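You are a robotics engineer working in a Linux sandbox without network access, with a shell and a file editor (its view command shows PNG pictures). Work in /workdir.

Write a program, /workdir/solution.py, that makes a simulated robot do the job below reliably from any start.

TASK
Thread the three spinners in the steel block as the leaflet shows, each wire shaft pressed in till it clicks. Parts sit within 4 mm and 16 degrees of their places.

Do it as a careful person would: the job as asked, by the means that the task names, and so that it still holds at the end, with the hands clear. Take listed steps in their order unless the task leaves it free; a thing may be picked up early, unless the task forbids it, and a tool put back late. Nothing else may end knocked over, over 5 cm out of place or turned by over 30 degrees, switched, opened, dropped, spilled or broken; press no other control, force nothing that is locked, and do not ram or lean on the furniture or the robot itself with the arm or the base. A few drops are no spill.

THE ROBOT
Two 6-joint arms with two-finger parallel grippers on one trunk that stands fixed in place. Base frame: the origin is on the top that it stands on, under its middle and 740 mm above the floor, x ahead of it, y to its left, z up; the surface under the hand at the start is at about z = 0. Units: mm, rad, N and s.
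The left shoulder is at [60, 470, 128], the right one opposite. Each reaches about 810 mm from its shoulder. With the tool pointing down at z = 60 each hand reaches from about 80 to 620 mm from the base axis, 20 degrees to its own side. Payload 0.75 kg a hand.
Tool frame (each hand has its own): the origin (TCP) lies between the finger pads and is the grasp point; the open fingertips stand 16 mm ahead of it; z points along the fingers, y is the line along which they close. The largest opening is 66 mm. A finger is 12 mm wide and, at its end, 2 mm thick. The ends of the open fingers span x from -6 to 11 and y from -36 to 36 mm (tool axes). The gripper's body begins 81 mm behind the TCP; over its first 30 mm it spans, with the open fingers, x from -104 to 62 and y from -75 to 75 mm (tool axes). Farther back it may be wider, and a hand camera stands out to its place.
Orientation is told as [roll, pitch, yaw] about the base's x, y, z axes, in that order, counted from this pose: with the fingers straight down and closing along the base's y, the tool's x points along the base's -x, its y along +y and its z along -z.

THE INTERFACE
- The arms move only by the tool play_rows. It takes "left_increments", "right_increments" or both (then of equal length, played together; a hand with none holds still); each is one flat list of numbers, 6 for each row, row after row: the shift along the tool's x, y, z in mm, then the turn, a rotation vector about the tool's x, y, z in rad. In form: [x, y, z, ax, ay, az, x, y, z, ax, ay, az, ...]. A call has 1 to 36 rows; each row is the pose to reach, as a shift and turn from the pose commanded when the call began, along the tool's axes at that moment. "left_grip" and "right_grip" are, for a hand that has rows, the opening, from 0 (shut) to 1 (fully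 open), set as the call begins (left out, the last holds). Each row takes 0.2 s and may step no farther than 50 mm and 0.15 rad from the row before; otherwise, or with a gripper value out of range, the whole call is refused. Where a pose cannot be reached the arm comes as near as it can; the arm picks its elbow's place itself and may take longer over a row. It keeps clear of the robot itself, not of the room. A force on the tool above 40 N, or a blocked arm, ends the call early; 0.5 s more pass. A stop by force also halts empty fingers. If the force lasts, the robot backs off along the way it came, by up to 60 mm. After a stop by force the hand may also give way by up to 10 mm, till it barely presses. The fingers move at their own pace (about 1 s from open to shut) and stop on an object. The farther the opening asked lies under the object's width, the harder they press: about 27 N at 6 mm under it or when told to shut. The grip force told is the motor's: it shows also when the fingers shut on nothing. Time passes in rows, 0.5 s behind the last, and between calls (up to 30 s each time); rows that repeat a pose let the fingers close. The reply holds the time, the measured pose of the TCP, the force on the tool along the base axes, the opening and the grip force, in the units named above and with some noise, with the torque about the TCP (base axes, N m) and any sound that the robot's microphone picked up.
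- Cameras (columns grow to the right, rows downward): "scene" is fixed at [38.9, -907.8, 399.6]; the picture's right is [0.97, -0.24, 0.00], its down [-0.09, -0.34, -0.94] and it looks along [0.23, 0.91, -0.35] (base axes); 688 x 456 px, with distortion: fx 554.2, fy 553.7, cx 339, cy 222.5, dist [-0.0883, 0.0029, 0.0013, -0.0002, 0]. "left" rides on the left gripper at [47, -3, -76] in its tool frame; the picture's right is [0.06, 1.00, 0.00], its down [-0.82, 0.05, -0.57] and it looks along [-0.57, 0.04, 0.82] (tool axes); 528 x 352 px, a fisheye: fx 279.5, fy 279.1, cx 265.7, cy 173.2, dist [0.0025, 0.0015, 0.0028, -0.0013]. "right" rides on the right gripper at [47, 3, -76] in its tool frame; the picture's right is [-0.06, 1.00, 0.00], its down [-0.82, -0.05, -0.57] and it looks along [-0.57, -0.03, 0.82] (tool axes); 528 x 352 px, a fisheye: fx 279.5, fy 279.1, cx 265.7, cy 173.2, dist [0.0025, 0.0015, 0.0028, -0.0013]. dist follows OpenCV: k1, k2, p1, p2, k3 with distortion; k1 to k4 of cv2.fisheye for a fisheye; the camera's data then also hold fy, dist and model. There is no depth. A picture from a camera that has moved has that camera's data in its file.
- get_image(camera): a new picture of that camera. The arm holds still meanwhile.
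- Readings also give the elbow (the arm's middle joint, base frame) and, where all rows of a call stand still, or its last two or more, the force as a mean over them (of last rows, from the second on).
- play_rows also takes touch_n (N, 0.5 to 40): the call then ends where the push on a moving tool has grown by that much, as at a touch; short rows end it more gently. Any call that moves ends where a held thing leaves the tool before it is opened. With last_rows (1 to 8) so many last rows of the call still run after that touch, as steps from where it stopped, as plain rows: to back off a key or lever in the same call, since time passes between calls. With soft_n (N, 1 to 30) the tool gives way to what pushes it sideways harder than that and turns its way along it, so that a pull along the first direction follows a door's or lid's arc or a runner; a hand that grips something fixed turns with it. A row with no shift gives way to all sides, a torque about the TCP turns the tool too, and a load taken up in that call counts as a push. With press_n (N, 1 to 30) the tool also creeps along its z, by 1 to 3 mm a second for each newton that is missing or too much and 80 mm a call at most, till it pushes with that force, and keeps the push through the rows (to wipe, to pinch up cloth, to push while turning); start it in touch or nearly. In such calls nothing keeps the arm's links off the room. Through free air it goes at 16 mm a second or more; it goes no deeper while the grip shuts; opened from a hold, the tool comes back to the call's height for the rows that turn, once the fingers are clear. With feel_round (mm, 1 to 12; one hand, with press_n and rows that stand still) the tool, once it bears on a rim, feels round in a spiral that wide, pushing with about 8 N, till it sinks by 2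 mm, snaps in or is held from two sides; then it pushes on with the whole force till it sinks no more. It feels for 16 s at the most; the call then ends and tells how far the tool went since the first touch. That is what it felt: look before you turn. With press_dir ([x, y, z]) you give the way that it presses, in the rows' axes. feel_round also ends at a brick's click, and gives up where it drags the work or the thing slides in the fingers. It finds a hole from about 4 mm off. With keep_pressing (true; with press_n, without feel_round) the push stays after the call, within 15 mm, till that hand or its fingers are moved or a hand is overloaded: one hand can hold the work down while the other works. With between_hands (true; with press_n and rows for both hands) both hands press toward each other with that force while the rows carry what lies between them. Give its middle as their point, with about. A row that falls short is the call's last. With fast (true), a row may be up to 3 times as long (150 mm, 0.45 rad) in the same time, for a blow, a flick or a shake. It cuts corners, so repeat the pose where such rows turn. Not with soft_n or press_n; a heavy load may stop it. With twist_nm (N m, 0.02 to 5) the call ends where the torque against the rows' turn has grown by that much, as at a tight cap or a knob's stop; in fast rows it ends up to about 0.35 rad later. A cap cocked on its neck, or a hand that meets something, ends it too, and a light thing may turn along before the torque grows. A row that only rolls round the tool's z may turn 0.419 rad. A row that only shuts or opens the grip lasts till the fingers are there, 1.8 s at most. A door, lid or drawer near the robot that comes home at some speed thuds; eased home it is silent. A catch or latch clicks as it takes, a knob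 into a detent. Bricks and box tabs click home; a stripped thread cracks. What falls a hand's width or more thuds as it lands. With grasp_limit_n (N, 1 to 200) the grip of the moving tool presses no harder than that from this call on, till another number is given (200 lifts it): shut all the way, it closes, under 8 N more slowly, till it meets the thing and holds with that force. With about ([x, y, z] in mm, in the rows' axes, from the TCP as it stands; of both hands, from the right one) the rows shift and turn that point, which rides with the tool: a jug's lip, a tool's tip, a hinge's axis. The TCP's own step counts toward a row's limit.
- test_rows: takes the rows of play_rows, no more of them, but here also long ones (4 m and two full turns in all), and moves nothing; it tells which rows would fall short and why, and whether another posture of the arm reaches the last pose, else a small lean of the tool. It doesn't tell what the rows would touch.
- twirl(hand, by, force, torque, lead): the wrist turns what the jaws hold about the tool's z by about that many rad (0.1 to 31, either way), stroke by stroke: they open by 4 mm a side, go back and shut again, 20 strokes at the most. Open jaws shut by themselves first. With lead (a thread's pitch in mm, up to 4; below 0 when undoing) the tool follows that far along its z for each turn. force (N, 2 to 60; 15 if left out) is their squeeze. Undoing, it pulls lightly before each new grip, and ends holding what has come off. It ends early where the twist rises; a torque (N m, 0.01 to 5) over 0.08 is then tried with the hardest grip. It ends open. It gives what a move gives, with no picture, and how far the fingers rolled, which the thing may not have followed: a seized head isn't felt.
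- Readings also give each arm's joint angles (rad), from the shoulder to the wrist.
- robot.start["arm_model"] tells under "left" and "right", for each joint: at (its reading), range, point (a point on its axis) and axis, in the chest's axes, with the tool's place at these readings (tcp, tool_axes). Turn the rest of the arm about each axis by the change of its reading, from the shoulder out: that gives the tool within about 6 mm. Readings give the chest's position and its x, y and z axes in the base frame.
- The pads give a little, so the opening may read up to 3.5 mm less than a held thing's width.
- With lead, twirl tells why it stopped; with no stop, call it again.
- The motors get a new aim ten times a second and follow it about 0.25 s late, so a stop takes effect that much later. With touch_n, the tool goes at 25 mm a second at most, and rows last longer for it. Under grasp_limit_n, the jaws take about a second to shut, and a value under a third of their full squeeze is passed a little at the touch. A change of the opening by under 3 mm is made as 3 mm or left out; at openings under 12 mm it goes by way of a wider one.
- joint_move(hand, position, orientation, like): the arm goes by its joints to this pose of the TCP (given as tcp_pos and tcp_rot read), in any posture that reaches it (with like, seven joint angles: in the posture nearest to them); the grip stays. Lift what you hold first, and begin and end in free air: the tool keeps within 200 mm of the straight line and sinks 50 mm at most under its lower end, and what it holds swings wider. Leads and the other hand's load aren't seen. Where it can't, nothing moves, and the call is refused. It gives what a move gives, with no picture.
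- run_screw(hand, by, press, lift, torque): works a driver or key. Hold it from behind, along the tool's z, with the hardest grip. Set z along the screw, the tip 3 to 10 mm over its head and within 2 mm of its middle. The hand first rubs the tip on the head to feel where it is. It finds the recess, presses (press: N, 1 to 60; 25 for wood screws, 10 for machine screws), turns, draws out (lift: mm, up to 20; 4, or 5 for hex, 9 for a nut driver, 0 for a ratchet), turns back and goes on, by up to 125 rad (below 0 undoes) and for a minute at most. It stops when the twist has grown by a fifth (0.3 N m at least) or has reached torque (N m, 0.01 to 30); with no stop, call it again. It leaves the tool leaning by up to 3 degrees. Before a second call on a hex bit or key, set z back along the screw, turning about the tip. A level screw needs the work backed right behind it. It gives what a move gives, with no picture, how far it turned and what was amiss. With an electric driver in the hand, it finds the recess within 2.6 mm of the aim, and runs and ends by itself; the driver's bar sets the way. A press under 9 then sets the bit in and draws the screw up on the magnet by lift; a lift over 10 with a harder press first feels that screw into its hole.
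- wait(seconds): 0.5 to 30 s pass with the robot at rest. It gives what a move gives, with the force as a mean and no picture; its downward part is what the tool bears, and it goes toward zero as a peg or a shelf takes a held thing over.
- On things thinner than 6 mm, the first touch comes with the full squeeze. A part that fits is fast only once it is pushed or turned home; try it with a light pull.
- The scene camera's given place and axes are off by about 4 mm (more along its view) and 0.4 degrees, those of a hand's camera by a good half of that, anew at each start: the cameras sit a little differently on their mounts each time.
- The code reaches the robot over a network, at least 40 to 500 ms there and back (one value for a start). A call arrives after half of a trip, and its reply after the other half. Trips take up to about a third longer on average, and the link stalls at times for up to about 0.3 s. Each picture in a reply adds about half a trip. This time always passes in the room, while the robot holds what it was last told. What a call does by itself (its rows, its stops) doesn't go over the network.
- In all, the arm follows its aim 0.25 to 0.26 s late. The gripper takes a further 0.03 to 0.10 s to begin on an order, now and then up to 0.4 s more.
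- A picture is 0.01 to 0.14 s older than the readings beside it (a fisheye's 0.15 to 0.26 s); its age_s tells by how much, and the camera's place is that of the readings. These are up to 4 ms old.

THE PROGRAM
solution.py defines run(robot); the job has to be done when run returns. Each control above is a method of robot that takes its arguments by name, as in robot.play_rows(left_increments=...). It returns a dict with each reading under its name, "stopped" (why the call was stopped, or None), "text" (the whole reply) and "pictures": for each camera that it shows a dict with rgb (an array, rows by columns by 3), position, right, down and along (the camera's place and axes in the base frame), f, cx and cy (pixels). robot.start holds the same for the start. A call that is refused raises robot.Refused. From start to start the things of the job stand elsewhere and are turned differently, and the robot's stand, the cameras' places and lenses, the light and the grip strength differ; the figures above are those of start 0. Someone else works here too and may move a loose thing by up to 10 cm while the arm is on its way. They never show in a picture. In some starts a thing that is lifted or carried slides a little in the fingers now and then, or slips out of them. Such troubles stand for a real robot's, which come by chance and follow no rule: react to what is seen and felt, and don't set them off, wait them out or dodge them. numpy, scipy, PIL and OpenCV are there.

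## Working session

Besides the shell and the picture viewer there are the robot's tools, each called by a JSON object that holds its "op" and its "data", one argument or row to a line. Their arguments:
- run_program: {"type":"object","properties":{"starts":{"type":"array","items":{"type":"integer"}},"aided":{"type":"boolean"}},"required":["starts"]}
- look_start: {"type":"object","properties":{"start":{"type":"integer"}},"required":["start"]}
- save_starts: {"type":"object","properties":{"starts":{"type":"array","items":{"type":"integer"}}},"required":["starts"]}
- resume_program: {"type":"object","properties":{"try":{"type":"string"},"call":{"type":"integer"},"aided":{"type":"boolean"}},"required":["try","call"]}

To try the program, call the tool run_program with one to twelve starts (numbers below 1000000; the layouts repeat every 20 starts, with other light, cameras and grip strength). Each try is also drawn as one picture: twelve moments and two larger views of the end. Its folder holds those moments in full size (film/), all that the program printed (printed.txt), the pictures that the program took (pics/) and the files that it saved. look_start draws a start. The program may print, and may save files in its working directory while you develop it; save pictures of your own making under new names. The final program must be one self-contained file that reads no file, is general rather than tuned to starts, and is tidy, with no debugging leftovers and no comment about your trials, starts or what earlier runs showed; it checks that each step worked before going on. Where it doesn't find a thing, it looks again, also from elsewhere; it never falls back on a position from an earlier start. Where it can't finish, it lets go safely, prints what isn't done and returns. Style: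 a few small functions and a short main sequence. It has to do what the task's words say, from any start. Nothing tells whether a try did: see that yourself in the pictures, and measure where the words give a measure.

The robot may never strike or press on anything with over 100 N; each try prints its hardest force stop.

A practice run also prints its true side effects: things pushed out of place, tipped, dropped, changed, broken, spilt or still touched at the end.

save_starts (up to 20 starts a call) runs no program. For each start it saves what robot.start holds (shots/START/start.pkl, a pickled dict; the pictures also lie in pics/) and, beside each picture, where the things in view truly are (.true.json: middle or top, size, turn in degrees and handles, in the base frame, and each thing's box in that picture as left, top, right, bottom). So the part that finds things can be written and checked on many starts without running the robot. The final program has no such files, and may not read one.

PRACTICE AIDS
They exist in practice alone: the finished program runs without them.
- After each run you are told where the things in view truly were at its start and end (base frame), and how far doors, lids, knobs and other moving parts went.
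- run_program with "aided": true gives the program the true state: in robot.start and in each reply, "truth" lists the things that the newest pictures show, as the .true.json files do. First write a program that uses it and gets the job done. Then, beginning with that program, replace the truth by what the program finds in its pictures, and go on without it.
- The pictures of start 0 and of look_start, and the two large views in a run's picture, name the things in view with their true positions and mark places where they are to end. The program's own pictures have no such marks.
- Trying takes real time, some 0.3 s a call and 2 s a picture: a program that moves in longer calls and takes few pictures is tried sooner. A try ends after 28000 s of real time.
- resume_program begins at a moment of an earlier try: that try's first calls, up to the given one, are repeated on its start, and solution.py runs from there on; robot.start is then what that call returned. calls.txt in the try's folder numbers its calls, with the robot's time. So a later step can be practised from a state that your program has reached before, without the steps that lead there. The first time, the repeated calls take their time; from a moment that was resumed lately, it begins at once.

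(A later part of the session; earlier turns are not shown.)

```bash
cd /workdir && cat src/72_threading.py src/66_plan.py | grep -v '#D$'
```

```text
# ---------------------------------------------------------------- threading

# Where to try, ahead of and beside the place that the pictures give; each round begins with new pictures.
SEARCH = [[(0, 0), (-1.4, 0), (1.4, 0)], [(0, 0), (-2.7, 0), (2.7, 0)], [(0.7, 1.5), (-0.7, -1.5), (-4, 0), (4, 0)],
          [(0, 0), (-1.4, 1.3), (1.4, -1.3), (-2.7, -1), (2.7, 1)]]


def plan_descent(bench, hand, colour):
    """The held thing's axes on the way down at this station, and how far above its seat to let go."""
    cost, heading, above = best_descent(bench, bench.room(hand), colour, hand.held)
    if np.isinf(cost):
        raise Stopped(f'no way to bring the {hand.held.shape} down as it is held')
    return about(2, heading), above


def find_hole(bench, colour, views):
    """Updates the block's place from close pictures of one hole; tells whether they show it."""
    guess = Sighting(Shape('hole', colour, marks(colour, STATIONS[colour])), bench.block.p, bench.block.R)
    seen = fit(guess, views, (3.0, 3.0, 0.7), (1e-3, 1e-3, 0.02), CLOSE_BLURS)
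    found = seen.match > 0.2 and seen.spread[:2].max() < 1.0
    if found:
        bench.block = upright(Sighting(BLOCK, seen.p, seen.R), seen.p[2])
    return found


def find_tip(bench, colour, views, bare):
    """Updates a wire's place from close pictures of its bare end; tells whether they show it."""
    shift, count = find_line(views, bare[0], bare[-1], 2.2 if len(bench.stacks[colour]) == 1 else 1.5)
    for thing in bench.stacks[colour] if count > 1 else ():
        thing.p = thing.p + shift
    return count > 1


def take_aim(bench, hand, colour, axes):
    """Looks at the station from several sides, and updates its place and that of the thing in the fingers."""
    room, shape, entry, views = bench.room(hand), hand.held.shape, entry_of(bench, colour), []
    p, R = hand.held.tool_pose(entry + (12 - min(MOUTH[shape.kind], 0)) * UP, axes)
    bare = min(entry[2] - seat_of(bench, colour)[2] - 2, 50)
    points = entry + (lathe((4.8, 0))[::6] if shape is WIRE else np.linspace(-bare * UP, 0, 6))
    for count in (2 if shape is WIRE else 3, 2, 2):
        views += room.pictures_from(viewpoints_beside(room, points, p, R, views, count))
        sight_held(hand, views[-count:])
        past = [view.without_held() for view in views]
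        if find_hole(bench, colour, past) if shape is WIRE else find_tip(bench, colour, past, points):
            return
    raise Stopped(f'the {colour} station is not where it was')


def is_caught(hand):
    """Feels whether the held thing is kept from moving sideways, as by a wire that runs through it."""
    (p, R), ends = hand.pose, []
    for side in (5, -5):
        hand.line(p + side * R[:, 1], R, step=2.5, learn=False, hold=2)
        ends.append((hand.pose[0] - p) @ R[:, 1])
    hand.line(p + np.mean(ends) * R[:, 1], R, step=2.5, learn=False, hold=2)
    return ends[0] - ends[1] < 7.4 and np.linalg.norm((hand.pose[0] - p)[:2]) < 2.8


def enter(hand, mouth, axes):
    """Lowers the mouth of the held thing through this point; tells whether it went in, and rises again if not."""
    p, R = hand.held.tool_pose(mouth - MOUTH[hand.held.shape.kind] * UP, axes)
    hand.home_in(p + 2.5 * UP, R, UP, (8, 3.5, 0), 0.7)
    for depth in (2, 5.5, 9.5):
        hand.line(p - depth * UP, R, step=1.6, learn=False)
        if hand.pose[0][2] > p[2] - depth + 4:
            break
    else:
        if hand.held.shape is WIRE or is_caught(hand):
            return True
    hand.line(p + 14 * UP, R, step=4, learn=False)
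    return False


def search(bench, hand, colour):
    """Gets the held thing started on its wire, or a wire in its hole; tells how far above its seat to let go."""
    mouth = MOUTH[hand.held.shape.kind]
    for tries in SEARCH:
        take_aim(bench, hand, colour, plan_descent(bench, hand, colour)[0])
        (axes, above), anchor = plan_descent(bench, hand, colour), hand.held.anchor
        p, R = hand.held.tool_pose(entry_of(bench, colour) + (max(18, 14 + mouth) - mouth) * UP, axes)
        bench.room(hand).travel(hand.arm.inverse(p + 6 * (mouth > 0) * UP, R))
        if mouth > 0:
            hand.home_in(p, R, UP, (4, 0), 2.0)
        for ahead, aside in tries:
            if enter(hand, entry_of(bench, colour) + ahead * unit(np.cross(R[:, 1], UP)) + aside * R[:, 1], axes):
                return above
            sight_held(hand, [hand.look()])
            if hand.held.anchor is not anchor:
                break
        hand.line(p + 6 * UP, R, step=7)
    raise Stopped(f'the {hand.held.shape} does not go in')


def put_on(bench, hand, colour):
    """Brings the held thing onto its wire, or a wire into its hole, lowers it to its seat and lets go."""
    shape, hand.clicked = hand.held.shape, False
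    above = search(bench, hand, colour)
    start, R = hand.pose
    p = start + (seat_of(bench, colour)[2] + above - hand.held.from_frame(start, R).p[2]) * UP
    hand.line(p + 3 * UP if start[2] > p[2] + 6 else start, R, step=7, learn=False)
    hand.line(p, R, step=2, learn=False)
    if np.linalg.norm((hand.pose[0] - p)[:2]) > 3.5:
        raise Stopped(f'the {shape} is pushed aside on its way down')
    try:
        if shape is WIRE:
            hand.bear_down(35)
            hand.ease_off()
    finally:
        let_go(hand, hand.pose[0] - BACK_OFF * R[:, 2] if shape is WIRE else start + 28 * UP)


def on_station(bench, hand, colour, shape, seat, but=None, lenient=True):
    """Looks for a shape at a station, on this seat or anywhere above it; from more sides while in doubt."""
    views, top = [], seat[2] if shape is WIRE else entry_of(bench, colour)[2] - MOUTH[shape.kind]
    turns = about(2, np.radians(np.arange(0, 360, 30 if shape.kind == 'blade' else 360)) - heading_error(bench, 0.0))
    for share, highest in zip(LENIENCE if lenient else (1.2, 1.1), (seat[2], top, top)):
        heights, room = np.arange(seat[2], highest + 5, 6), bench.room(hand)
        spot = Sighting(shape, seat + min(heights.mean() - seat[2], 15) * UP, turns[0])
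        sweep = [Sighting(shape, seat, R).balls[::3] for R in turns]
        room.balls = np.vstack([room.balls, rod(spot.p, np.r_[seat[:2], top + 5], 6), *sweep])
        for q in viewpoints_beside(room, few(spot.balls), *side_view(room, spot, views), views):
            clear = room.room_at(hand.joints[None], hand.opening)[0] > 10
            views += (room if clear else bench.room(hand)).pictures_from([q])
        seen = find_on_wire(shape, seat, heights, bench.unhidden(views, spot.middle, but))
        if shape is WIRE and seen.score < 0.8 * shape.sure_score:
            seen = find_in_hole(seat, views[-2:])
        aside = np.linalg.norm((seen.p - seat)[:2])
        there = aside < 12 if shape is WIRE else aside < 7 and seen.p[2] < top + 3
        if there and seen.score > share * shape.sure_score:
            return seen
    return None


# ---------------------------------------------------------------- turning the blades

HEADING_TOLERANCE = np.radians(6.0)


def best_arc(bench, room, thing, held):
    """Postures that turn a held blade on its wire toward its heading, as far as there is room, and what is left."""
    arm, error, arcs = room.hand.arm, heading_error(bench, thing.heading), []
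    for angle in (-error, np.sign(error) * 2 * np.pi - error):
        turns = np.linspace(0, angle, int(abs(angle) / 0.09) + 2)
        p, R = held.tool_pose(thing.p, about(2, turns) @ thing.R)
        q, back = arm.inverse(p, R), arm.inverse(p - BACK_OFF * R[..., 2], R)
        free = arm.allows(q, 0.06) & arm.allows(back, 0.06) & (abs(np.diff(q, axis=0, prepend=q[:1])).max(1) < 0.4)
        count = free.cumprod().sum()
        tight = [room_cost(room, at[:count], held.site.width + 8, -1.0) for at in (q, back)]
        cost = arm.strain(q[:count]) + np.maximum(*tight)
        count = max((cost < 9).cumprod().sum(), 1)
        arcs.append((q[:count], abs(angle - turns[count - 1]) + 0.05 * abs(angle)))
        if count == len(turns):
            break
    return min(arcs, key=lambda arc: arc[1])


def turn_blade(bench, colour, thing):
    """Grips a threaded blade, turns it toward the heading that the leaflet shows, lets go and looks at it."""
    def onward(hand):
        room = bench.room(hand, but=thing)
        return lambda held: 5 * best_arc(bench, room, thing, held)[1]

    grasp = best_grasp(bench, [thing], onward)
    grasp = grasp and look_and_plan(bench, grasp, onward(grasp.hand))
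    if grasp is None:
        raise Stopped(f'no way to grasp the {thing.shape}')
    hand = grasp.hand
    hand.held = close_on(bench, grasp)
    try:
        hand.follow(best_arc(bench, bench.room(hand, but=thing), thing, hand.held)[0], learn=False)
        thing.R = hand.held.from_frame(*hand.pose).R
    finally:
        let_go(hand, hand.pose[0] - BACK_OFF * hand.pose[1][:, 2])
    sight_blade(bench, hand, colour, thing)


def sight_blade(bench, hand, colour, thing):
    seat = seat_of(bench, colour, bench.stacks[colour].index(thing))
    seen = on_station(bench, hand, colour, thing.shape, seat, but=thing)
    if seen is None:
        raise Stopped(f'the {thing.shape} is not on the {colour} wire')
    thing.p, thing.R = seen.p, seen.R
    park(bench, hand)


# ---------------------------------------------------------------- choosing grasps and postures

class Site:
    """Where a kind of thing can be held: its width there (along y of the axes), the line the pads touch, a cost."""

    def __init__(self, width, low, high, cost=0.0, force=200.0, axes=np.eye(3)):
        self.width, self.touch, self.cost, self.force = width, np.linspace(low, high, 6), cost, force
        self.middle, self.axes = self.touch.mean(0), axes


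SITES = {'wire': [Site(7.5, 4 * UP, 4 * UP)],
         'skirt': [Site(15.0, 37 * UP, 46 * UP), Site(29.6, 8 * UP, 14 * UP, 6.0, 8.0)],
         'weight': [Site(14.0, 5 * UP, 12 * UP)],
         'bead': [Site(13.0, 6 * UP, 6 * UP)],
         'blade': [Site(8.0, 2 * UP, 11 * UP), Site(32.1, (18.7, 0, -15.7), (19.8, 0, -18.5), 4.0, 12.0),
                   Site(54.9, (11.2, -1, -11.1), (11.2, 1, -11.1), 4.0, 12.0, about(1, 0.988) @ about(2, np.pi / 2))]}
# The height on each kind's axis that has to meet the hole or the wire's tip.
MOUTH = {'wire': EYE_END, 'skirt': 34.0, 'weight': 0.0, 'bead': 0.0, 'blade': 0.0}
# How far above a threaded thing's foot the next one comes to rest.
HEIGHT = {'wire': 4.0, 'skirt': 48.0, 'weight': 26.0, 'bead': 12.0, 'blade': 12.0}
# How far above its seat a thing may well be let go: a wire has to be pressed, and a blade cants on the wire and sticks.
FREE_FALL = {'wire': 0.5, 'blade': 2.0}


class Held(Sighting):
    """A thing in a hand, told in the tool's frame; its anchor is where it was when last known to have moved."""

    def __init__(self, thing, site, anchor=None):
        super().__init__(thing.shape, thing.p, thing.R)
        self.site, self.anchor = site, anchor or self

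    def tool_pose(self, foot, axes):
        """The TCP and the tool's axes that put the thing in this pose."""
        R = axes @ self.R.T
        return foot - R @ self.p, R

    def load(self):
        """A few points spread over the thing."""
        points = self.balls[:, :3] if self.shape is not WIRE else np.vstack([self.balls[:, :3], self.at(EYE_END * UP)])
        return points[np.unique(points // 9, axis=0, return_index=True)[1]]


def seat_of(bench, colour, below=None):
    """Where the foot of the next thing at this station is to end, or of the one with so many things below it."""
    stack, hole = bench.stacks[colour][:below], bench.hole(colour)
    return np.r_[(stack[0].p if stack else hole)[:2], hole[2] + 3 + sum(HEIGHT[thing.shape.kind] for thing in stack)]


def entry_of(bench, colour):
    """The point that the mouth of the next thing at this station has to pass."""
    stack, hole = bench.stacks[colour], bench.hole(colour)
    return np.r_[stack[0].p[:2], hole[2] + 3 + WIRE_TIP] if stack else hole


def room_cost(room, q, opening, least=-2.5):
    """The cost of how little room each posture leaves; infinite where there is too little."""
    fine, cost = room.hand.arm.allows(q, 0.06), np.full(len(q), np.inf)
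    if fine.any():
        front, rest = room.gaps(q[fine], opening)
        cost[fine] = np.where((front > least) & (rest > 4), short_of(front, 3.0, 1.6) + short_of(rest, 14, 6), np.inf)
    return cost


def descents(bench, room, colour, held, headings):
    """For each heading of a held thing over its station: a cost, and how far above its seat the hand has to let go."""
    kind, arm = held.shape.kind, room.hand.arm
    seat, entry = seat_of(bench, colour), entry_of(bench, colour)
    fall = entry[2] - seat[2] - MOUTH[kind]
    above = np.r_[fall + max(MOUTH[kind], 0) + 20, np.maximum(fall - 7, 0) * np.array([1, 0.7, 0.45, 0.25, 0.12]), 3, 1]
    q = arm.inverse(*held.tool_pose((seat + above[:, None] * UP)[:, None], about(2, headings)))
    costs = np.full(q.shape[:2], np.inf)
    for k in range(len(above)):
        going = np.isfinite(costs[k - 1]) & (abs(q[k] - q[k - 1]).max(1) < 1.2) if k else np.ones(len(headings), bool)
        strain = arm.strain(q[k, going]) * (1 if k < 2 else 0.3)
        costs[k, going] = room_cost(room, q[k, going], held.site.width + 3, -0.5) + strain
    worst = np.maximum.accumulate(np.nan_to_num(costs, nan=np.inf, posinf=np.inf))
    total = worst[1:] + above[1:, None] / FREE_FALL.get(kind, 12.0)
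    return total.min(0), above[1:][total.argmin(0)]


def heading_error(bench, heading):
    return wrap(heading - bench.block.heading - BLADE_HEADING)


def best_descent(bench, room, colour, held, step=6):
    """The cost, the thing's heading and the height of letting go for the best way to bring it down at its station."""
    headings = np.radians(np.arange(0, 360, step)) - heading_error(bench, 0.0)
    costs, above = descents(bench, room, colour, held, headings)
    if held.shape.kind == 'blade':
        off = abs(heading_error(bench, headings))
        costs = costs + 0.8 * (off > 0.01) + 0.3 * off
    return costs.min(), headings[costs.argmin()], above[costs.argmin()]


def holds(shape, site):
    """Ways to hold a shape at a site: the TCP and the tool's axes in its frame, a cost, and groups of like ways.

    A wire is held with a corner of the fingertips just above its flange, to press on it there.
    """
    sides = np.arange(0, 360, 10) if shape.kind != 'blade' else (0, 180) if site.cost else np.r_[-40:41:10, 140:221:10]
    if shape is WIRE:
        lean, side, z = grid(np.radians((-50, -45, 45, 50, 55)), np.radians(sides), 16).T
        x = np.where(lean > 0, 8.0, -3.5)
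    else:
        lean, side, x, z = grid(np.radians(np.arange(-170, 181, 10)), np.radians(sides),
                                (-5.5, -3, 0, 2.5, 5, 7.5, 10), (8, 10.5, 12.5, 14.5)).T
    R, pad, middle = site.axes @ tool_axes(side, lean), np.c_[x, 0 * x, z], site.middle
    on_pad = pad[:, None] + (site.touch - middle) @ R
    firm = np.clip(np.minimum(7.25 - abs(on_pad[..., 0] - 2.25), 16 - on_pad[..., 2]) / 5, 0, 1).mean(1)
    cost = site.cost + (shape.kind == 'blade') * 8 * np.sin(side) ** 2
    if shape is not WIRE:
        cost += np.where(firm > 0.15, 5 * (1 - firm) ** 2, np.inf)
    return middle - apply(R, pad), R, cost, lean + 10 * (shape.kind == 'blade') * (np.cos(side) < 0)


def threading_cost(bench, hand, colour):
    """Rates a way of holding a thing by how well it can be seen and brought down at this station."""
    room = bench.room(hand)

    def cost(held):
        lean = np.arctan2(-held.axis[0], -held.axis[2])
        if abs(lean) > 1.95 or (held.shape.kind == 'blade' and held.site.cost):
            return np.inf
        if lean > 0:
            sight = 0.5 * (lean - 0.5) ** 2 + short_of(1.2, lean, 0.3)
        else:
            sight = 0.4 + 1.2 * min(-2 * lean, 1) + 0.3 * lean ** 2
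        return sight + best_descent(bench, room, colour, held, 15)[0]
    return cost


class Grasp:
    """A way to take a thing: the tool's pose, the opening on the way in, and a cost."""

    def __init__(self, hand, thing, site, p, R, opening, cost):
        self.hand, self.thing, self.site = hand, thing, site
        self.p, self.R, self.opening, self.cost = p, R, opening, cost


def plan_grasp(bench, hand, thing, onward, near=None, limit=np.inf):
    """The best grasp of a thing that costs less than the limit, or None.

    onward rates each way of holding it for what is to follow; near are tool axes to keep to.
    """
    arm, room, others, best = hand.arm, bench.room(hand), bench.room(hand, but=thing), None
    room.sunk = others.sunk = np.clip(-room.to_slabs(thing.at(thing.shape.points)).min(), 0, 3)
    if thing.shape.kind != 'blade' and thing.axis[2] < 0.99:
        level = unit(np.cross(UP, thing.axis))
        thing.R = np.c_[np.cross(level, thing.axis), level, thing.axis]
    for site in SITES[thing.shape.kind]:
        local_p, local_R, cost, group = holds(thing.shape, site)
        p, R = thing.at(local_p), thing.R @ local_R
        q = arm.inverse(p, R)
        cost = cost + arm.strain(q) + 6 * R[:, 2, 1] ** 2 + 0.4 * R[:, 2, 0] ** 2
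        for missed in bench.missed:
            cost += 4 * (np.linalg.norm(p - missed.p, axis=1) < 12) * (abs(R[..., 1] @ missed.R[:, 1]) > 0.9)
        if near is not None:
            cost += np.minimum(4 * np.linalg.norm(rotvec(R @ near.T), axis=1), 1.0)
        cost[~(arm.allows(q, 0.08) & (R[:, 2, 2] < -0.3) & (cost < limit))] = np.inf
        for lift in (25, 50, 75):
            cost[~arm.allows(arm.inverse(p + lift * UP, R), 0.03)] = np.inf
        for value in np.unique(group[np.isfinite(cost)]):
            k = np.flatnonzero(group == value)[cost[group == value].argmin()]
            cost[group == value] += onward(Held(thing.in_frame(p[k], R[k]), site))
        order = np.argsort(cost)
        for first in range(0, len(order), 150):
            some = order[first:first + 150]
            some = some[cost[some] < limit]
            if not len(some):
                break
            own = ((thing.balls[:, :3] - p[some, None]) @ R[some]).astype(np.float32)
            gap = np.min([solid.gap(own, site.width + 2).min(1) for solid in GRIPPER], 0)
            cost[some] += short_of(gap, 0.2, 0.4)
            some = some[cost[some] < limit]
            shut = room_cost(others, q[some], site.width)
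            for slack, extra in ((min(13.0, FULL_OPENING - site.width), 0.0), (8.0, 0.8)):
                total = cost[some] + extra + approach_cost(room, p[some], R[some], site.width + slack, shut.copy())
                if total.min(initial=np.inf) < limit:
                    k, limit = some[total.argmin()], total.min()
                    best = Grasp(hand, thing, site, p[k], R[k], site.width + slack, limit)
    return best


def approach_cost(room, p, R, opening, worst):
    """The cost of the tightest place on the way along the fingers to each pose, or the worst cost so far."""
    for back in (0, 8, 16, 26):
        going = np.isfinite(worst)
        q = room.hand.arm.inverse(p[going] - back * R[going, :, 2], R[going])
        worst[going] = np.maximum(worst[going], room_cost(room, q, opening))
    return worst


def likeness(eyes, others):
    """A cost for each pair of eyes that look at the origin from about the same side."""
    a, b = unit(eyes), unit(np.reshape(others, (-1, 3)))
    round_it = abs(np.outer(a[:, 0], b[:, 1]) - np.outer(a[:, 1], b[:, 0]))
    return short_of(cdist(a, b), 0.55, 0.15) + short_of(round_it, 0.25, 0.1)


def viewing_costs(room, points, p, R, taken):
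    """Joint angles for these tool poses, and the cost of a poor, unsafe or repeated view of some points from each."""
    hand, (eye, axes), middle = room.hand, room.hand.mount(), points.mean(0)
    q, load = hand.arm.inverse(p, R), hand.held and hand.held.load()
    local = (points - p[:, None]) @ R - eye
    rays, away = unit(local), np.linalg.norm(local, axis=-1)
    seen = (abs(hand.lens.pixels(local @ axes) - hand.lens.centre) < [235, 155]).all(-1)
    seen &= np.min([finger.hit(eye, rays, hand.opening, 2.0) for finger in FINGERS], 0) > away
    if load is not None:
        seen &= (((load - eye) ** 2).sum(1) - (rays @ (load - eye).T) ** 2).min(-1) > (LOAD_RADIUS + 3) ** 2
    hidden, gap = 1 - seen.mean(1), room.room_at(q, hand.opening, load)
    cost = 4 * hidden + 10 * hidden ** 2 + away.mean(1) / 50 + short_of(gap, 14, 4.5) + hand.arm.strain(q)
    cost += 0.3 * likeness(p + R @ eye - middle, [view.p - middle for view in taken]).max(1, initial=0)
    if not (gap > 5).any():
        raise Stopped('no place to look from')
    return q, np.where(gap > 5, cost, np.inf)


def viewpoints_beside(room, points, p, R, taken, count=2):
    """Postures near a pose and with much its axes, from which some points are seen from different sides."""
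    aside = unit(R[:, 1] * [1, 1, 0])
    offsets = grid(np.arange(-60, 61, 20), np.arange(-48, 49, 12), (-30, -15, 0, 15, 35, 60, 100), (0, 0.35, 0.7))
    places, axes = p + offsets[:, :3] @ np.array([np.cross(aside, UP), aside, UP]), R @ about(1, offsets[:, 3])
    q, cost = viewing_costs(room, points, places, axes, taken)
    cost = cost + np.linalg.norm(offsets[:, :3], axis=1) / 70 + 3 * offsets[:, 3]
    eyes = places + axes @ room.hand.mount()[0] - points.mean(0)
    alike = likeness(eyes, eyes)
    chosen = list(np.unravel_index((cost[:, None] + cost + alike).argmin(), alike.shape))
    while len(chosen) < count:
        chosen.append(np.argmin(cost + 0.5 * alike[chosen].sum(0)))
    return sorted(q[chosen], key=lambda q: np.linalg.norm(q - room.hand.joints))


def side_view(room, thing, taken):
    """A tool pose near the present posture for a picture of a thing from a new side."""
    heading, lean, y, z = grid(np.radians(np.arange(0, 360, 15)), np.radians((20, 35, 50)), (-10, 10), (38, 60)).T
    R = tool_axes(heading, lean)
    p = thing.middle - apply(R, np.c_[0 * y + 15, y, z])
    q, cost = viewing_costs(room, few(thing.balls), p, R, taken)
    best = np.argmin(cost + np.linalg.norm(np.nan_to_num(q) - room.hand.joints, axis=1) + (lean - 0.8) ** 2)
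    return p[best], R[best]


def few(balls):
    return balls[::len(balls) // 25 + 1, :3]
```

```bash
cd /workdir && cp solution.py final_055.py && md5sum solution.py
```

```text
c914771592078bdc9a3b7ccbbe5fdeff  solution.py
```

{"op": "run_program", "data": {
  "starts": [220,221,222,223,224,225,226,227,228,229,230,231],
  "aided": false
}}

```text
start 220: the program ran to its end; ended at 2447 s after 1053 calls; force stops 0; side effects: none; picture: runs/056_start220/film.png
truly, at the start (base frame, mm): steel threading block middle [308.0, 65.0, 11.0], turned 4.0 degrees; spinner skirt middle [263.0, 113.0, 23.0], turned -125.0 degrees; brass bullet weight middle [359.0, 159.0, 25.0], turned 41.0 degrees; spinner bead middle [259.0, -414.0, 26.0], turned -72.0 degrees; spinner bead middle [231.0, -326.0, 26.0], turned -72.0 degrees; spinner blade middle [451.0, -315.0, 8.0], turned 40.0 degrees; spinner bead middle [288.0, -332.0, 26.0], turned -72.0 degrees; spinner skirt middle [321.0, 261.0, 36.0], turned -170.0 degrees; brass bullet weight middle [415.0, 126.0, 7.0], turned 12.0 degrees; spinner bead middle [302.0, -376.0, 26.0], turned -72.0 degrees; spinner blade middle [382.0, -240.0, 17.0], turned 29.0 degrees; spinner bead middle [217.0, -282.0, 26.0], turned -72.0 degrees; spinner skirt middle [352.0, 349.0, 36.0], turned 129.0 degrees; brass bullet weight middle [461.0, 239.0, 13.0], turned 157.0 degrees; spinner bead middle [274.0, -289.0, 26.0], turned -72.0 degrees; spinner blade middle [362.0, -445.0, 5.0], turned 117.0 degrees
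truly, at the end (base frame, mm): steel threading block middle [308.0, 66.0, 11.0], turned 4.0 degrees; spinner skirt middle [213.0, 60.0, 53.0], turned -25.0 degrees; brass bullet weight middle [308.0, 66.0, 90.0], turned 97.0 degrees; spinner bead middle [213.0, 59.0, 109.0], turned 68.0 degrees; spinner bead middle [212.0, 59.0, 121.0], turned 37.0 degrees; spinner blade middle [223.0, 56.0, 116.0], turned -106.0 degrees; spinner bead middle [213.0, 59.0, 145.0], turned -23.0 degrees; spinner skirt middle [308.0, 65.0, 53.0], turned 88.0 degrees; brass bullet weight middle [213.0, 60.0, 90.0], turned 107.0 degrees; spinner bead middle [307.0, 66.0, 109.0], turned -20.0 degrees; spinner blade middle [318.0, 63.0, 104.0], turned -105.0 degrees; spinner bead middle [308.0, 65.0, 133.0], turned -12.0 degrees; spinner skirt middle [402.0, 72.0, 53.0], turned 158.0 degrees; brass bullet weight middle [403.0, 71.0, 90.0], turned 147.0 degrees; spinner bead middle [403.0, 71.0, 109.0], turned 22.0 degrees; spinner blade middle [413.0, 68.0, 104.0], turned -110.0 degrees
The three spinners are threaded.

start 221: the program ran to its end; ended at 2355 s after 1209 calls; force stops 0; side effects: none; picture: runs/056_start221/film.png
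truly, at the start (base frame, mm): steel threading block middle [345.0, -17.0, 11.0], turned -66.0 degrees; spinner skirt middle [294.0, 195.0, 38.0], turned 72.0 degrees; brass bullet weight middle [270.0, 340.0, 25.0], turned 135.0 degrees; spinner bead middle [266.0, -394.0, 26.0], turned -68.0 degrees; spinner bead middle [232.0, -309.0, 26.0], turned -68.0 degrees; spinner blade middle [366.0, -393.0, 9.0], turned 51.0 degrees; spinner bead middle [289.0, -311.0, 26.0], turned -68.0 degrees; spinner skirt middle [373.0, 185.0, 36.0], turned -92.0 degrees; brass bullet weight middle [264.0, 243.0, 25.0], turned -78.0 degrees; spinner bead middle [306.0, -353.0, 26.0], turned -68.0 degrees; spinner blade middle [460.0, -356.0, 7.0], turned 113.0 degrees; spinner bead middle [214.0, -266.0, 26.0], turned -68.0 degrees; spinner skirt middle [396.0, 338.0, 36.0], turned -42.0 degrees; brass bullet weight middle [324.0, 276.0, 25.0], turned -171.0 degrees; spinner bead middle [271.0, -268.0, 26.0], turned -68.0 degrees; spinner blade middle [385.0, -197.0, 9.0], turned 111.0 degrees
truly, at the end (base frame, mm): steel threading block middle [345.0, -17.0, 11.0], turned -66.0 degrees; spinner skirt middle [307.0, 70.0, 53.0], turned -20.0 degrees; brass bullet weight middle [345.0, -17.0, 90.0], turned -124.0 degrees; spinner bead middle [307.0, 70.0, 109.0], turned 174.0 degrees; spinner bead middle [306.0, 70.0, 121.0], turned 17.0 degrees; spinner blade middle [307.0, 59.0, 116.0], turned -179.0 degrees; spinner bead middle [345.0, -17.0, 133.0], turned -20.0 degrees; spinner skirt middle [345.0, -17.0, 53.0], turned 65.0 degrees; brass bullet weight middle [384.0, -104.0, 90.0], turned -120.0 degrees; spinner bead middle [345.0, -17.0, 109.0], turned -128.0 degrees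; spinner blade middle [384.0, -115.0, 104.0], turned -178.0 degrees; spinner bead middle [307.0, 70.0, 145.0], turned 9.0 degrees; spinner skirt middle [383.0, -104.0, 53.0], turned 75.0 degrees; brass bullet weight middle [306.0, 70.0, 90.0], turned -150.0 degrees; spinner bead middle [384.0, -104.0, 109.0], turned -98.0 degrees; spinner blade middle [345.0, -28.0, 104.0], turned 179.0 degrees
Trouble: the brass weight is not where it was
Trouble: the silver blade is not where it was
The three spinners are threaded.

start 222: the program ran to its end; ended at 2158 s after 1077 calls; force stops 0; side effects: none; picture: runs/056_start222/film.png
truly, at the start (base frame, mm): steel threading block middle [313.0, 48.0, 11.0], turned -23.0 degrees; spinner skirt middle [293.0, 269.0, 36.0], turned 6.0 degrees; brass bullet weight middle [252.0, 342.0, 25.0], turned -144.0 degrees; spinner bead middle [168.0, -346.0, 26.0], turned -80.0 degrees; spinner bead middle [151.0, -255.0, 26.0], turned -80.0 degrees; spinner blade middle [334.0, -238.0, 9.0], turned 99.0 degrees; spinner bead middle [206.0, -268.0, 26.0], turned -80.0 degrees; spinner skirt middle [359.0, 93.0, 12.0], turned 71.0 degrees; brass bullet weight middle [307.0, 401.0, 25.0], turned 108.0 degrees; spinner bead middle [215.0, -314.0, 26.0], turned -80.0 degrees; spinner blade middle [341.0, -295.0, 9.0], turned 152.0 degrees; spinner bead middle [143.0, -210.0, 26.0], turned -80.0 degrees; spinner skirt middle [226.0, 242.0, 36.0], turned 12.0 degrees; brass bullet weight middle [343.0, 398.0, 25.0], turned 19.0 degrees; spinner bead middle [198.0, -223.0, 26.0], turned -80.0 degrees; spinner blade middle [302.0, -108.0, 5.0], turned 171.0 degrees
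truly, at the end (base frame, mm): steel threading block middle [313.0, 48.0, 11.0], turned -23.0 degrees; spinner skirt middle [226.0, 85.0, 53.0], turned -8.0 degrees; brass bullet weight middle [226.0, 85.0, 90.0], turned 97.0 degrees; spinner bead middle [401.0, 10.0, 133.0], turned 79.0 degrees; spinner bead middle [226.0, 86.0, 121.0], turned 154.0 degrees; spinner blade middle [234.0, 78.0, 116.0], turned -131.0 degrees; spinner bead middle [226.0, 85.0, 145.0], turned 21.0 degrees; spinner skirt middle [313.0, 48.0, 53.0], turned -9.0 degrees; brass bullet weight middle [313.0, 48.0, 90.0], turned 161.0 degrees; spinner bead middle [313.0, 48.0, 109.0], turned -143.0 degrees; spinner blade middle [321.0, 40.0, 104.0], turned -136.0 degrees; spinner bead middle [313.0, 47.0, 133.0], turned -120.0 degrees; spinner skirt middle [400.0, 10.0, 53.0], turned -132.0 degrees; brass bullet weight middle [400.0, 10.0, 90.0], turned 86.0 degrees; spinner bead middle [400.0, 10.0, 109.0], turned -48.0 degrees; spinner blade middle [408.0, 2.0, 104.0], turned -136.0 degrees
The three spinners are threaded.

start 223: the program ran to its end; ended at 2179 s after 1036 calls; force stops 0; side effects: none; picture: runs/056_start223/film.png
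truly, at the start (base frame, mm): steel threading block middle [302.0, -6.0, 11.0], turned -135.0 degrees; spinner skirt middle [332.0, 230.0, 36.0], turned -129.0 degrees; brass bullet weight middle [385.0, 300.0, 25.0], turned -45.0 degrees; spinner bead middle [227.0, -322.0, 26.0], turned -85.0 degrees; spinner bead middle [220.0, -231.0, 26.0], turned -85.0 degrees; spinner blade middle [346.0, -216.0, 20.0], turned -65.0 degrees; spinner bead middle [274.0, -249.0, 26.0], turned -85.0 degrees; spinner skirt middle [407.0, 104.0, 12.0], turned -3.0 degrees; brass bullet weight middle [303.0, 295.0, 25.0], turned -44.0 degrees; spinner bead middle [277.0, -295.0, 26.0], turned -85.0 degrees; spinner blade middle [394.0, -266.0, 17.0], turned 15.0 degrees; spinner bead middle [216.0, -185.0, 26.0], turned -85.0 degrees; spinner skirt middle [310.0, 347.0, 36.0], turned -46.0 degrees; brass bullet weight middle [461.0, 246.0, 7.0], turned 87.0 degrees; spinner bead middle [270.0, -203.0, 26.0], turned -85.0 degrees; spinner blade middle [451.0, -163.0, 8.0], turned -6.0 degrees
truly, at the end (base frame, mm): steel threading block middle [302.0, -6.0, 11.0], turned -135.0 degrees; spinner skirt middle [369.0, 61.0, 53.0], turned 10.0 degrees; brass bullet weight middle [369.0, 62.0, 90.0], turned 13.0 degrees; spinner bead middle [369.0, 62.0, 109.0], turned -173.0 degrees; spinner bead middle [369.0, 62.0, 121.0], turned -44.0 degrees; spinner blade middle [359.0, 57.0, 116.0], turned 115.0 degrees; spinner bead middle [368.0, 61.0, 145.0], turned -141.0 degrees; spinner skirt middle [302.0, -6.0, 53.0], turned 62.0 degrees; brass bullet weight middle [235.0, -74.0, 90.0], turned -131.0 degrees; spinner bead middle [302.0, -6.0, 109.0], turned 93.0 degrees; spinner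 blade middle [226.0, -79.0, 104.0], turned 120.0 degrees; spinner bead middle [302.0, -6.0, 133.0], turned -124.0 degrees; spinner skirt middle [235.0, -73.0, 53.0], turned -11.0 degrees; brass bullet weight middle [302.0, -6.0, 90.0], turned 137.0 degrees; spinner bead middle [235.0, -73.0, 109.0], turned 133.0 degrees; spinner blade middle [292.0, -11.0, 104.0], turned 114.0 degrees
The three spinners are threaded.

start 224: the program ran to its end; ended at 2552 s after 1144 calls; force stops 0; side effects: none; picture: runs/056_start224/film.png
truly, at the start (base frame, mm): steel threading block middle [319.0, -45.0, 11.0], turned 140.0 degrees; spinner skirt middle [391.0, 244.0, 36.0], turned 79.0 degrees; brass bullet weight middle [402.0, 331.0, 25.0], turned 113.0 degrees; spinner bead middle [198.0, -369.0, 26.0], turned -82.0 degrees; spinner bead middle [186.0, -278.0, 26.0], turned -82.0 degrees; spinner blade middle [365.0, -281.0, 11.0], turned -85.0 degrees; spinner bead middle [241.0, -294.0, 26.0], turned -82.0 degrees; spinner skirt middle [242.0, 168.0, 36.0], turned 56.0 degrees; brass bullet weight middle [471.0, 178.0, 7.0], turned 90.0 degrees; spinner bead middle [247.0, -339.0, 26.0], turned -82.0 degrees; spinner blade middle [375.0, -196.0, 9.0], turned 83.0 degrees; spinner bead middle [180.0, -232.0, 26.0], turned -82.0 degrees; spinner skirt middle [302.0, 433.0, 12.0], turned -161.0 degrees; brass bullet weight middle [261.0, 241.0, 25.0], turned 22.0 degrees; spinner bead middle [235.0, -248.0, 26.0], turned -82.0 degrees; spinner blade middle [276.0, -219.0, 17.0], turned 173.0 degrees
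truly, at the end (base frame, mm): steel threading block middle [319.0, -45.0, 11.0], turned 140.0 degrees; spinner skirt middle [391.0, -106.0, 53.0], turned 133.0 degrees; brass bullet weight middle [318.0, -45.0, 90.0], turned -149.0 degrees; spinner bead middle [246.0, 17.0, 133.0], turned 75.0 degrees; spinner bead middle [392.0, -107.0, 121.0], turned 148.0 degrees; spinner blade middle [387.0, -96.0, 116.0], turned 25.0 degrees; spinner bead middle [391.0, -106.0, 145.0], turned 20.0 degrees; spinner skirt middle [319.0, -45.0, 53.0], turned 69.0 degrees; brass bullet weight middle [246.0, 17.0, 90.0], turned 140.0 degrees; spinner bead middle [319.0, -45.0, 109.0], turned -101.0 degrees; spinner blade middle [241.0, 26.0, 104.0], turned 30.0 degrees; spinner bead middle [318.0, -45.0, 133.0], turned -128.0 degrees; spinner skirt middle [246.0, 16.0, 53.0], turned -115.0 degrees; brass bullet weight middle [392.0, -107.0, 90.0], turned -88.0 degrees; spinner bead middle [246.0, 17.0, 109.0], turned -123.0 degrees; spinner blade middle [313.0, -36.0, 104.0], turned 31.0 degrees
The three spinners are threaded.

start 225: the program ran to its end; ended at 2271 s after 1118 calls; force stops 0; side effects: none; picture: runs/056_start225/film.png
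truly, at the start (base frame, mm): steel threading block middle [241.0, 111.0, 11.0], turned 164.0 degrees; spinner skirt middle [353.0, 376.0, 36.0], turned -98.0 degrees; brass bullet weight middle [421.0, 274.0, 13.0], turned 79.0 degrees; spinner bead middle [214.0, -334.0, 26.0], turned -64.0 degrees; spinner bead middle [173.0, -251.0, 26.0], turned -64.0 degrees; spinner blade middle [347.0, -162.0, 9.0], turned 129.0 degrees; spinner bead middle [230.0, -249.0, 26.0], turned -64.0 degrees; spinner skirt middle [205.0, 265.0, 36.0], turned 89.0 degrees; brass bullet weight middle [349.0, 309.0, 25.0], turned -165.0 degrees; spinner bead middle [250.0, -290.0, 26.0], turned -64.0 degrees; spinner blade middle [304.0, -317.0, 12.0], turned -131.0 degrees; spinner bead middle [153.0, -210.0, 26.0], turned -64.0 degrees; spinner skirt middle [265.0, 475.0, 12.0], turned -19.0 degrees; brass bullet weight middle [423.0, 387.0, 13.0], turned -109.0 degrees; spinner bead middle [210.0, -207.0, 26.0], turned -64.0 degrees; spinner blade middle [247.0, -172.0, 17.0], turned -118.0 degrees
truly, at the end (base frame, mm): steel threading block middle [241.0, 111.0, 11.0], turned 164.0 degrees; spinner skirt middle [332.0, 84.0, 53.0], turned -83.0 degrees; brass bullet weight middle [242.0, 112.0, 90.0], turned -101.0 degrees; spinner bead middle [333.0, 85.0, 109.0], turned -122.0 degrees; spinner bead middle [333.0, 85.0, 121.0], turned 58.0 degrees; spinner blade middle [324.0, 91.0, 116.0], turned 51.0 degrees; spinner bead middle [332.0, 85.0, 145.0], turned 5.0 degrees; spinner skirt middle [241.0, 111.0, 53.0], turned -41.0 degrees; brass bullet weight middle [150.0, 138.0, 90.0], turned 17.0 degrees; spinner blade middle [141.0, 145.0, 104.0], turned 53.0 degrees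; spinner bead middle [241.0, 111.0, 133.0], turned -29.0 degrees; spinner skirt middle [150.0, 138.0, 53.0], turned 50.0 degrees; brass bullet weight middle [333.0, 85.0, 90.0], turned 90.0 degrees; spinner blade middle [233.0, 118.0, 104.0], turned 53.0 degrees; spinner bead middle [150.0, 138.0, 133.0], turned 119.0 degrees; wire shaft middle [150.0, 138.0, 87.0], turned 95.0 degrees
Trouble: the green skirt is not where it was
The three spinners are threaded.

start 226: the program ran to its end; ended at 2302 s after 1120 calls; force stops 0; side effects: none; picture: runs/056_start226/film.png
truly, at the start (base frame, mm): steel threading block middle [250.0, -11.0, 11.0], turned 176.0 degrees; spinner skirt middle [310.0, 305.0, 41.0], turned -90.0 degrees; brass bullet weight middle [310.0, 219.0, 25.0], turned -109.0 degrees; spinner bead middle [153.0, -301.0, 26.0], turned -87.0 degrees; spinner bead middle [149.0, -209.0, 26.0], turned -87.0 degrees; spinner blade middle [282.0, -259.0, 17.0], turned -134.0 degrees; spinner bead middle [202.0, -230.0, 26.0], turned -87.0 degrees; spinner skirt middle [228.0, 478.0, 12.0], turned -42.0 degrees; brass bullet weight middle [446.0, 320.0, 7.0], turned -86.0 degrees; spinner bead middle [204.0, -275.0, 26.0], turned -87.0 degrees; spinner blade middle [259.0, -142.0, 17.0], turned -82.0 degrees; spinner bead middle [147.0, -163.0, 26.0], turned -87.0 degrees; spinner skirt middle [215.0, 239.0, 36.0], turned -10.0 degrees; brass bullet weight middle [400.0, 197.0, 13.0], turned -175.0 degrees; spinner bead middle [200.0, -184.0, 26.0], turned -87.0 degrees; spinner blade middle [203.0, -319.0, 17.0], turned -72.0 degrees
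truly, at the end (base frame, mm): steel threading block middle [250.0, -10.0, 11.0], turned 176.0 degrees; spinner skirt middle [344.0, -17.0, 53.0], turned -71.0 degrees; brass bullet weight middle [250.0, -11.0, 90.0], turned 150.0 degrees; spinner bead middle [155.0, -4.0, 133.0], turned 69.0 degrees; spinner bead middle [345.0, -17.0, 121.0], turned -40.0 degrees; spinner blade middle [335.0, -12.0, 116.0], turned 63.0 degrees; spinner bead middle [250.0, -11.0, 133.0], turned 16.0 degrees; spinner skirt middle [250.0, -10.0, 53.0], turned -141.0 degrees; brass bullet weight middle [344.0, -17.0, 90.0], turned 120.0 degrees; spinner bead middle [250.0, -11.0, 109.0], turned -27.0 degrees; spinner blade middle [240.0, -6.0, 104.0], turned 66.0 degrees; spinner bead middle [345.0, -17.0, 145.0], turned 166.0 degrees; spinner skirt middle [155.0, -4.0, 53.0], turned -156.0 degrees; brass bullet weight middle [156.0, -4.0, 90.0], turned 149.0 degrees; spinner bead middle [156.0, -4.0, 109.0], turned -71.0 degrees; spinner blade middle [145.0, 1.0, 104.0], turned 63.0 degrees
Trouble: the brass weight is not where it was
The three spinners are threaded.

start 227: the program ran to its end; ended at 2835 s after 1432 calls; force stops 0; side effects: none; picture: runs/056_start227/film.png
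truly, at the start (base frame, mm): steel threading block middle [308.0, 54.0, 11.0], turned -165.0 degrees; spinner skirt middle [416.0, 314.0, 36.0], turned 83.0 degrees; brass bullet weight middle [362.0, 215.0, 25.0], turned 56.0 degrees; spinner bead middle [197.0, -255.0, 26.0], turned -117.0 degrees; spinner bead middle [238.0, -173.0, 26.0], turned -117.0 degrees; spinner blade middle [405.0, -298.0, 5.0], turned -29.0 degrees; spinner bead middle [274.0, -217.0, 26.0], turned -117.0 degrees; spinner skirt middle [340.0, 313.0, 36.0], turned 144.0 degrees; brass bullet weight middle [472.0, 419.0, 7.0], turned 14.0 degrees; spinner bead middle [254.0, -258.0, 26.0], turned -117.0 degrees; spinner blade middle [333.0, -222.0, 17.0], turned 130.0 degrees; spinner bead middle [259.0, -132.0, 26.0], turned -117.0 degrees; spinner skirt middle [354.0, 476.0, 12.0], turned -86.0 degrees; brass bullet weight middle [283.0, 221.0, 25.0], turned 175.0 degrees; spinner bead middle [295.0, -175.0, 26.0], turned -117.0 degrees; spinner blade middle [390.0, -185.0, 16.0], turned -30.0 degrees
truly, at the end (base frame, mm): steel threading block middle [308.0, 54.0, 11.0], turned -165.0 degrees; spinner skirt middle [400.0, 78.0, 53.0], turned 95.0 degrees; brass bullet weight middle [308.0, 54.0, 90.0], turned -31.0 degrees; spinner bead middle [401.0, 79.0, 109.0], turned -6.0 degrees; spinner bead middle [401.0, 79.0, 121.0], turned -32.0 degrees; spinner blade middle [389.0, 79.0, 116.0], turned 87.0 degrees; spinner bead middle [400.0, 79.0, 145.0], turned -69.0 degrees; spinner skirt middle [308.0, 55.0, 53.0], turned 17.0 degrees; brass bullet weight middle [217.0, 31.0, 90.0], turned -54.0 degrees; spinner bead middle [309.0, 54.0, 109.0], turned -83.0 degrees;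 spinner blade middle [206.0, 32.0, 104.0], turned 82.0 degrees; spinner bead middle [308.0, 55.0, 133.0], turned -163.0 degrees; spinner skirt middle [217.0, 30.0, 53.0], turned -88.0 degrees; brass bullet weight middle [400.0, 79.0, 90.0], turned -114.0 degrees; spinner bead middle [216.0, 30.0, 109.0], turned 72.0 degrees; spinner blade middle [297.0, 56.0, 104.0], turned 84.0 degrees
Trouble: the brass weight is not where it was
Trouble: the silver blade has not come to its seat
Trouble: the silver blade has not come to its seat
The three spinners are threaded.

start 228: the program ran to its end; ended at 2450 s after 1053 calls; force stops 0; side effects: none; picture: runs/056_start228/film.png
truly, at the start (base frame, mm): steel threading block middle [317.0, 50.0, 11.0], turned 13.0 degrees; spinner skirt middle [205.0, 333.0, 36.0], turned 21.0 degrees; brass bullet weight middle [225.0, 208.0, 25.0], turned 143.0 degrees; spinner bead middle [186.0, -357.0, 26.0], turned -67.0 degrees; spinner bead middle [150.0, -273.0, 26.0], turned -67.0 degrees; spinner blade middle [175.0, -112.0, 5.0], turned -133.0 degrees; spinner bead middle [207.0, -274.0, 26.0], turned -67.0 degrees; spinner skirt middle [276.0, 160.0, 36.0], turned -80.0 degrees; brass bullet weight middle [347.0, 198.0, 25.0], turned 102.0 degrees; spinner bead middle [225.0, -316.0, 26.0], turned -67.0 degrees; spinner blade middle [403.0, -327.0, 8.0], turned -34.0 degrees; spinner bead middle [133.0, -230.0, 26.0], turned -67.0 degrees; spinner skirt middle [288.0, 332.0, 36.0], turned -12.0 degrees; brass bullet weight middle [376.0, 131.0, 7.0], turned 6.0 degrees; spinner bead middle [190.0, -231.0, 26.0], turned -67.0 degrees; spinner blade middle [241.0, -131.0, 9.0], turned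 -136.0 degrees
truly, at the end (base frame, mm): steel threading block middle [316.0, 50.0, 11.0], turned 13.0 degrees; spinner skirt middle [224.0, 29.0, 53.0], turned 112.0 degrees; brass bullet weight middle [317.0, 50.0, 90.0], turned 147.0 degrees; spinner bead middle [409.0, 70.0, 133.0], turned 60.0 degrees; spinner bead middle [224.0, 30.0, 121.0], turned 80.0 degrees; spinner blade middle [235.0, 28.0, 116.0], turned -95.0 degrees; spinner bead middle [317.0, 50.0, 133.0], turned -98.0 degrees; spinner skirt middle [317.0, 50.0, 53.0], turned -174.0 degrees; brass bullet weight middle [409.0, 70.0, 90.0], turned -149.0 degrees; spinner bead middle [316.0, 50.0, 109.0], turned -18.0 degrees; spinner blade middle [327.0, 48.0, 104.0], turned -102.0 degrees; spinner bead middle [224.0, 29.0, 145.0], turned -89.0 degrees; spinner skirt middle [409.0, 71.0, 53.0], turned -29.0 degrees; brass bullet weight middle [224.0, 29.0, 90.0], turned 52.0 degrees; spinner bead middle [409.0, 70.0, 109.0], turned 12.0 degrees; spinner blade middle [420.0, 68.0, 104.0], turned -102.0 degrees
The three spinners are threaded.

start 229: the program ran to its end; ended at 2449 s after 1100 calls; force stops 0; side effects: none; picture: runs/056_start229/film.png
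truly, at the start (base frame, mm): steel threading block middle [331.0, -10.0, 11.0], turned 166.0 degrees; spinner skirt middle [266.0, 299.0, 36.0], turned -100.0 degrees; brass bullet weight middle [303.0, 200.0, 25.0], turned 59.0 degrees; spinner bead middle [232.0, -376.0, 26.0], turned -96.0 degrees; spinner bead middle [241.0, -284.0, 26.0], turned -96.0 degrees; spinner blade middle [340.0, -329.0, 17.0], turned 2.0 degrees; spinner bead middle [290.0, -312.0, 26.0], turned -96.0 degrees; spinner skirt middle [350.0, 166.0, 41.0], turned -83.0 degrees; brass bullet weight middle [342.0, 354.0, 7.0], turned 177.0 degrees; spinner bead middle [286.0, -358.0, 26.0], turned -96.0 degrees; spinner blade middle [430.0, -370.0, 9.0], turned 58.0 degrees; spinner bead middle [246.0, -238.0, 26.0], turned -96.0 degrees; spinner skirt middle [378.0, 410.0, 12.0], turned -26.0 degrees; brass bullet weight middle [354.0, 287.0, 25.0], turned 12.0 degrees; spinner bead middle [295.0, -267.0, 26.0], turned -96.0 degrees; spinner blade middle [281.0, -387.0, 17.0], turned 143.0 degrees
truly, at the end (base frame, mm): steel threading block middle [331.0, -10.0, 11.0], turned 166.0 degrees; spinner skirt middle [423.0, -33.0, 53.0], turned -77.0 degrees; brass bullet weight middle [423.0, -33.0, 90.0], turned -27.0 degrees; spinner bead middle [239.0, 13.0, 133.0], turned 48.0 degrees; spinner bead middle [423.0, -33.0, 121.0], turned -174.0 degrees; spinner blade middle [414.0, -27.0, 116.0], turned 54.0 degrees; spinner bead middle [423.0, -33.0, 145.0], turned 59.0 degrees; spinner skirt middle [331.0, -10.0, 53.0], turned 103.0 degrees; brass bullet weight middle [239.0, 13.0, 90.0], turned 3.0 degrees; spinner bead middle [331.0, -11.0, 109.0], turned -70.0 degrees;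 spinner blade middle [322.0, -5.0, 104.0], turned 59.0 degrees; spinner bead middle [331.0, -10.0, 133.0], turned -108.0 degrees; spinner skirt middle [239.0, 13.0, 53.0], turned -48.0 degrees; brass bullet weight middle [331.0, -11.0, 90.0], turned 77.0 degrees; spinner bead middle [239.0, 12.0, 109.0], turned 37.0 degrees; spinner blade middle [230.0, 20.0, 104.0], turned 54.0 degrees
The three spinners are threaded.

start 230: the program ran to its end; ended at 2720 s after 1288 calls; force stops 0; side effects: none; picture: runs/056_start230/film.png
truly, at the start (base frame, mm): steel threading block middle [393.0, 45.0, 11.0], turned 74.0 degrees; spinner skirt middle [311.0, 467.0, 12.0], turned -165.0 degrees; brass bullet weight middle [344.0, 353.0, 25.0], turned -73.0 degrees; spinner bead middle [271.0, -297.0, 26.0], turned -87.0 degrees; spinner bead middle [266.0, -205.0, 26.0], turned -87.0 degrees; spinner blade middle [482.0, -229.0, 8.0], turned -11.0 degrees; spinner bead middle [319.0, -226.0, 26.0], turned -87.0 degrees; spinner skirt middle [297.0, 279.0, 36.0], turned -83.0 degrees; brass bullet weight middle [473.0, 213.0, 25.0], turned -85.0 degrees; spinner bead middle [321.0, -272.0, 26.0], turned -87.0 degrees; spinner blade middle [418.0, -324.0, 9.0], turned -68.0 degrees; spinner bead middle [264.0, -159.0, 26.0], turned -87.0 degrees; spinner skirt middle [389.0, 263.0, 36.0], turned -144.0 degrees; brass bullet weight middle [389.0, 356.0, 25.0], turned -40.0 degrees; spinner bead middle [317.0, -180.0, 26.0], turned -87.0 degrees; spinner blade middle [462.0, -186.0, 9.0], turned 119.0 degrees
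truly, at the end (base frame, mm): steel threading block middle [393.0, 45.0, 11.0], turned 74.0 degrees; spinner skirt middle [367.0, -46.0, 53.0], turned 36.0 degrees; brass bullet weight middle [393.0, 45.0, 90.0], turned -114.0 degrees; spinner bead middle [420.0, 136.0, 133.0], turned -19.0 degrees; spinner bead middle [366.0, -47.0, 121.0], turned -96.0 degrees; spinner blade middle [372.0, -37.0, 116.0], turned -34.0 degrees; spinner bead middle [393.0, 45.0, 133.0], turned -114.0 degrees; spinner skirt middle [393.0, 44.0, 53.0], turned -25.0 degrees; brass bullet weight middle [420.0, 136.0, 90.0], turned -16.0 degrees; spinner bead middle [393.0, 44.0, 109.0], turned -55.0 degrees; spinner blade middle [426.0, 145.0, 104.0], turned -36.0 degrees; spinner bead middle [367.0, -47.0, 145.0], turned 128.0 degrees; spinner skirt middle [420.0, 136.0, 53.0], turned -86.0 degrees; brass bullet weight middle [366.0, -46.0, 90.0], turned 83.0 degrees; spinner bead middle [420.0, 136.0, 109.0], turned -36.0 degrees; spinner blade middle [400.0, 53.0, 104.0], turned -37.0 degrees
Trouble: stopped in row 4 (right hand): the held thing left the tool; the commanded pose is now the measured one
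The three spinners are threaded.

start 231: the program ran to its end; ended at 2458 s after 1121 calls; force stops 0; side effects: none; picture: runs/056_start231/film.png
truly, at the start (base frame, mm): steel threading block middle [259.0, -56.0, 11.0], turned -155.0 degrees; spinner skirt middle [135.0, 120.0, 12.0], turned 119.0 degrees; brass bullet weight middle [283.0, 147.0, 13.0], turned 64.0 degrees; spinner bead middle [254.0, -336.0, 26.0], turned -91.0 degrees; spinner bead middle [255.0, -244.0, 26.0], turned -91.0 degrees; spinner blade middle [360.0, -348.0, 17.0], turned 11.0 degrees; spinner bead middle [307.0, -267.0, 26.0], turned -91.0 degrees; spinner skirt middle [346.0, 202.0, 36.0], turned 14.0 degrees; brass bullet weight middle [243.0, 211.0, 25.0], turned -18.0 degrees; spinner bead middle [306.0, -313.0, 26.0], turned -91.0 degrees; spinner blade middle [246.0, -403.0, 5.0], turned -4.0 degrees; spinner bead middle [256.0, -198.0, 26.0], turned -91.0 degrees; spinner skirt middle [406.0, 435.0, 12.0], turned -178.0 degrees; brass bullet weight middle [249.0, 285.0, 25.0], turned -57.0 degrees; spinner bead middle [308.0, -221.0, 26.0], turned -91.0 degrees; spinner blade middle [348.0, -212.0, 17.0], turned 170.0 degrees
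truly, at the end (base frame, mm): steel threading block middle [259.0, -56.0, 11.0], turned -155.0 degrees; spinner skirt middle [345.0, -16.0, 53.0], turned 132.0 degrees; brass bullet weight middle [259.0, -57.0, 90.0], turned -73.0 degrees; spinner bead middle [346.0, -17.0, 109.0], turned -153.0 degrees; spinner bead middle [346.0, -17.0, 121.0], turned 135.0 degrees; spinner blade middle [334.0, -17.0, 116.0], turned 93.0 degrees; spinner bead middle [345.0, -16.0, 145.0], turned 18.0 degrees; spinner skirt middle [259.0, -56.0, 53.0], turned 119.0 degrees; brass bullet weight middle [172.0, -97.0, 90.0], turned -157.0 degrees; spinner bead middle [259.0, -57.0, 109.0], turned -141.0 degrees; spinner blade middle [162.0, -99.0, 104.0], turned 98.0 degrees; spinner bead middle [259.0, -56.0, 133.0], turned -173.0 degrees; spinner skirt middle [173.0, -97.0, 53.0], turned 28.0 degrees; brass bullet weight middle [345.0, -17.0, 90.0], turned 6.0 degrees; spinner bead middle [173.0, -97.0, 109.0], turned 92.0 degrees; spinner blade middle [248.0, -57.0, 104.0], turned 93.0 degrees
Trouble: the brass weight is not where it was
The three spinners are threaded.
```

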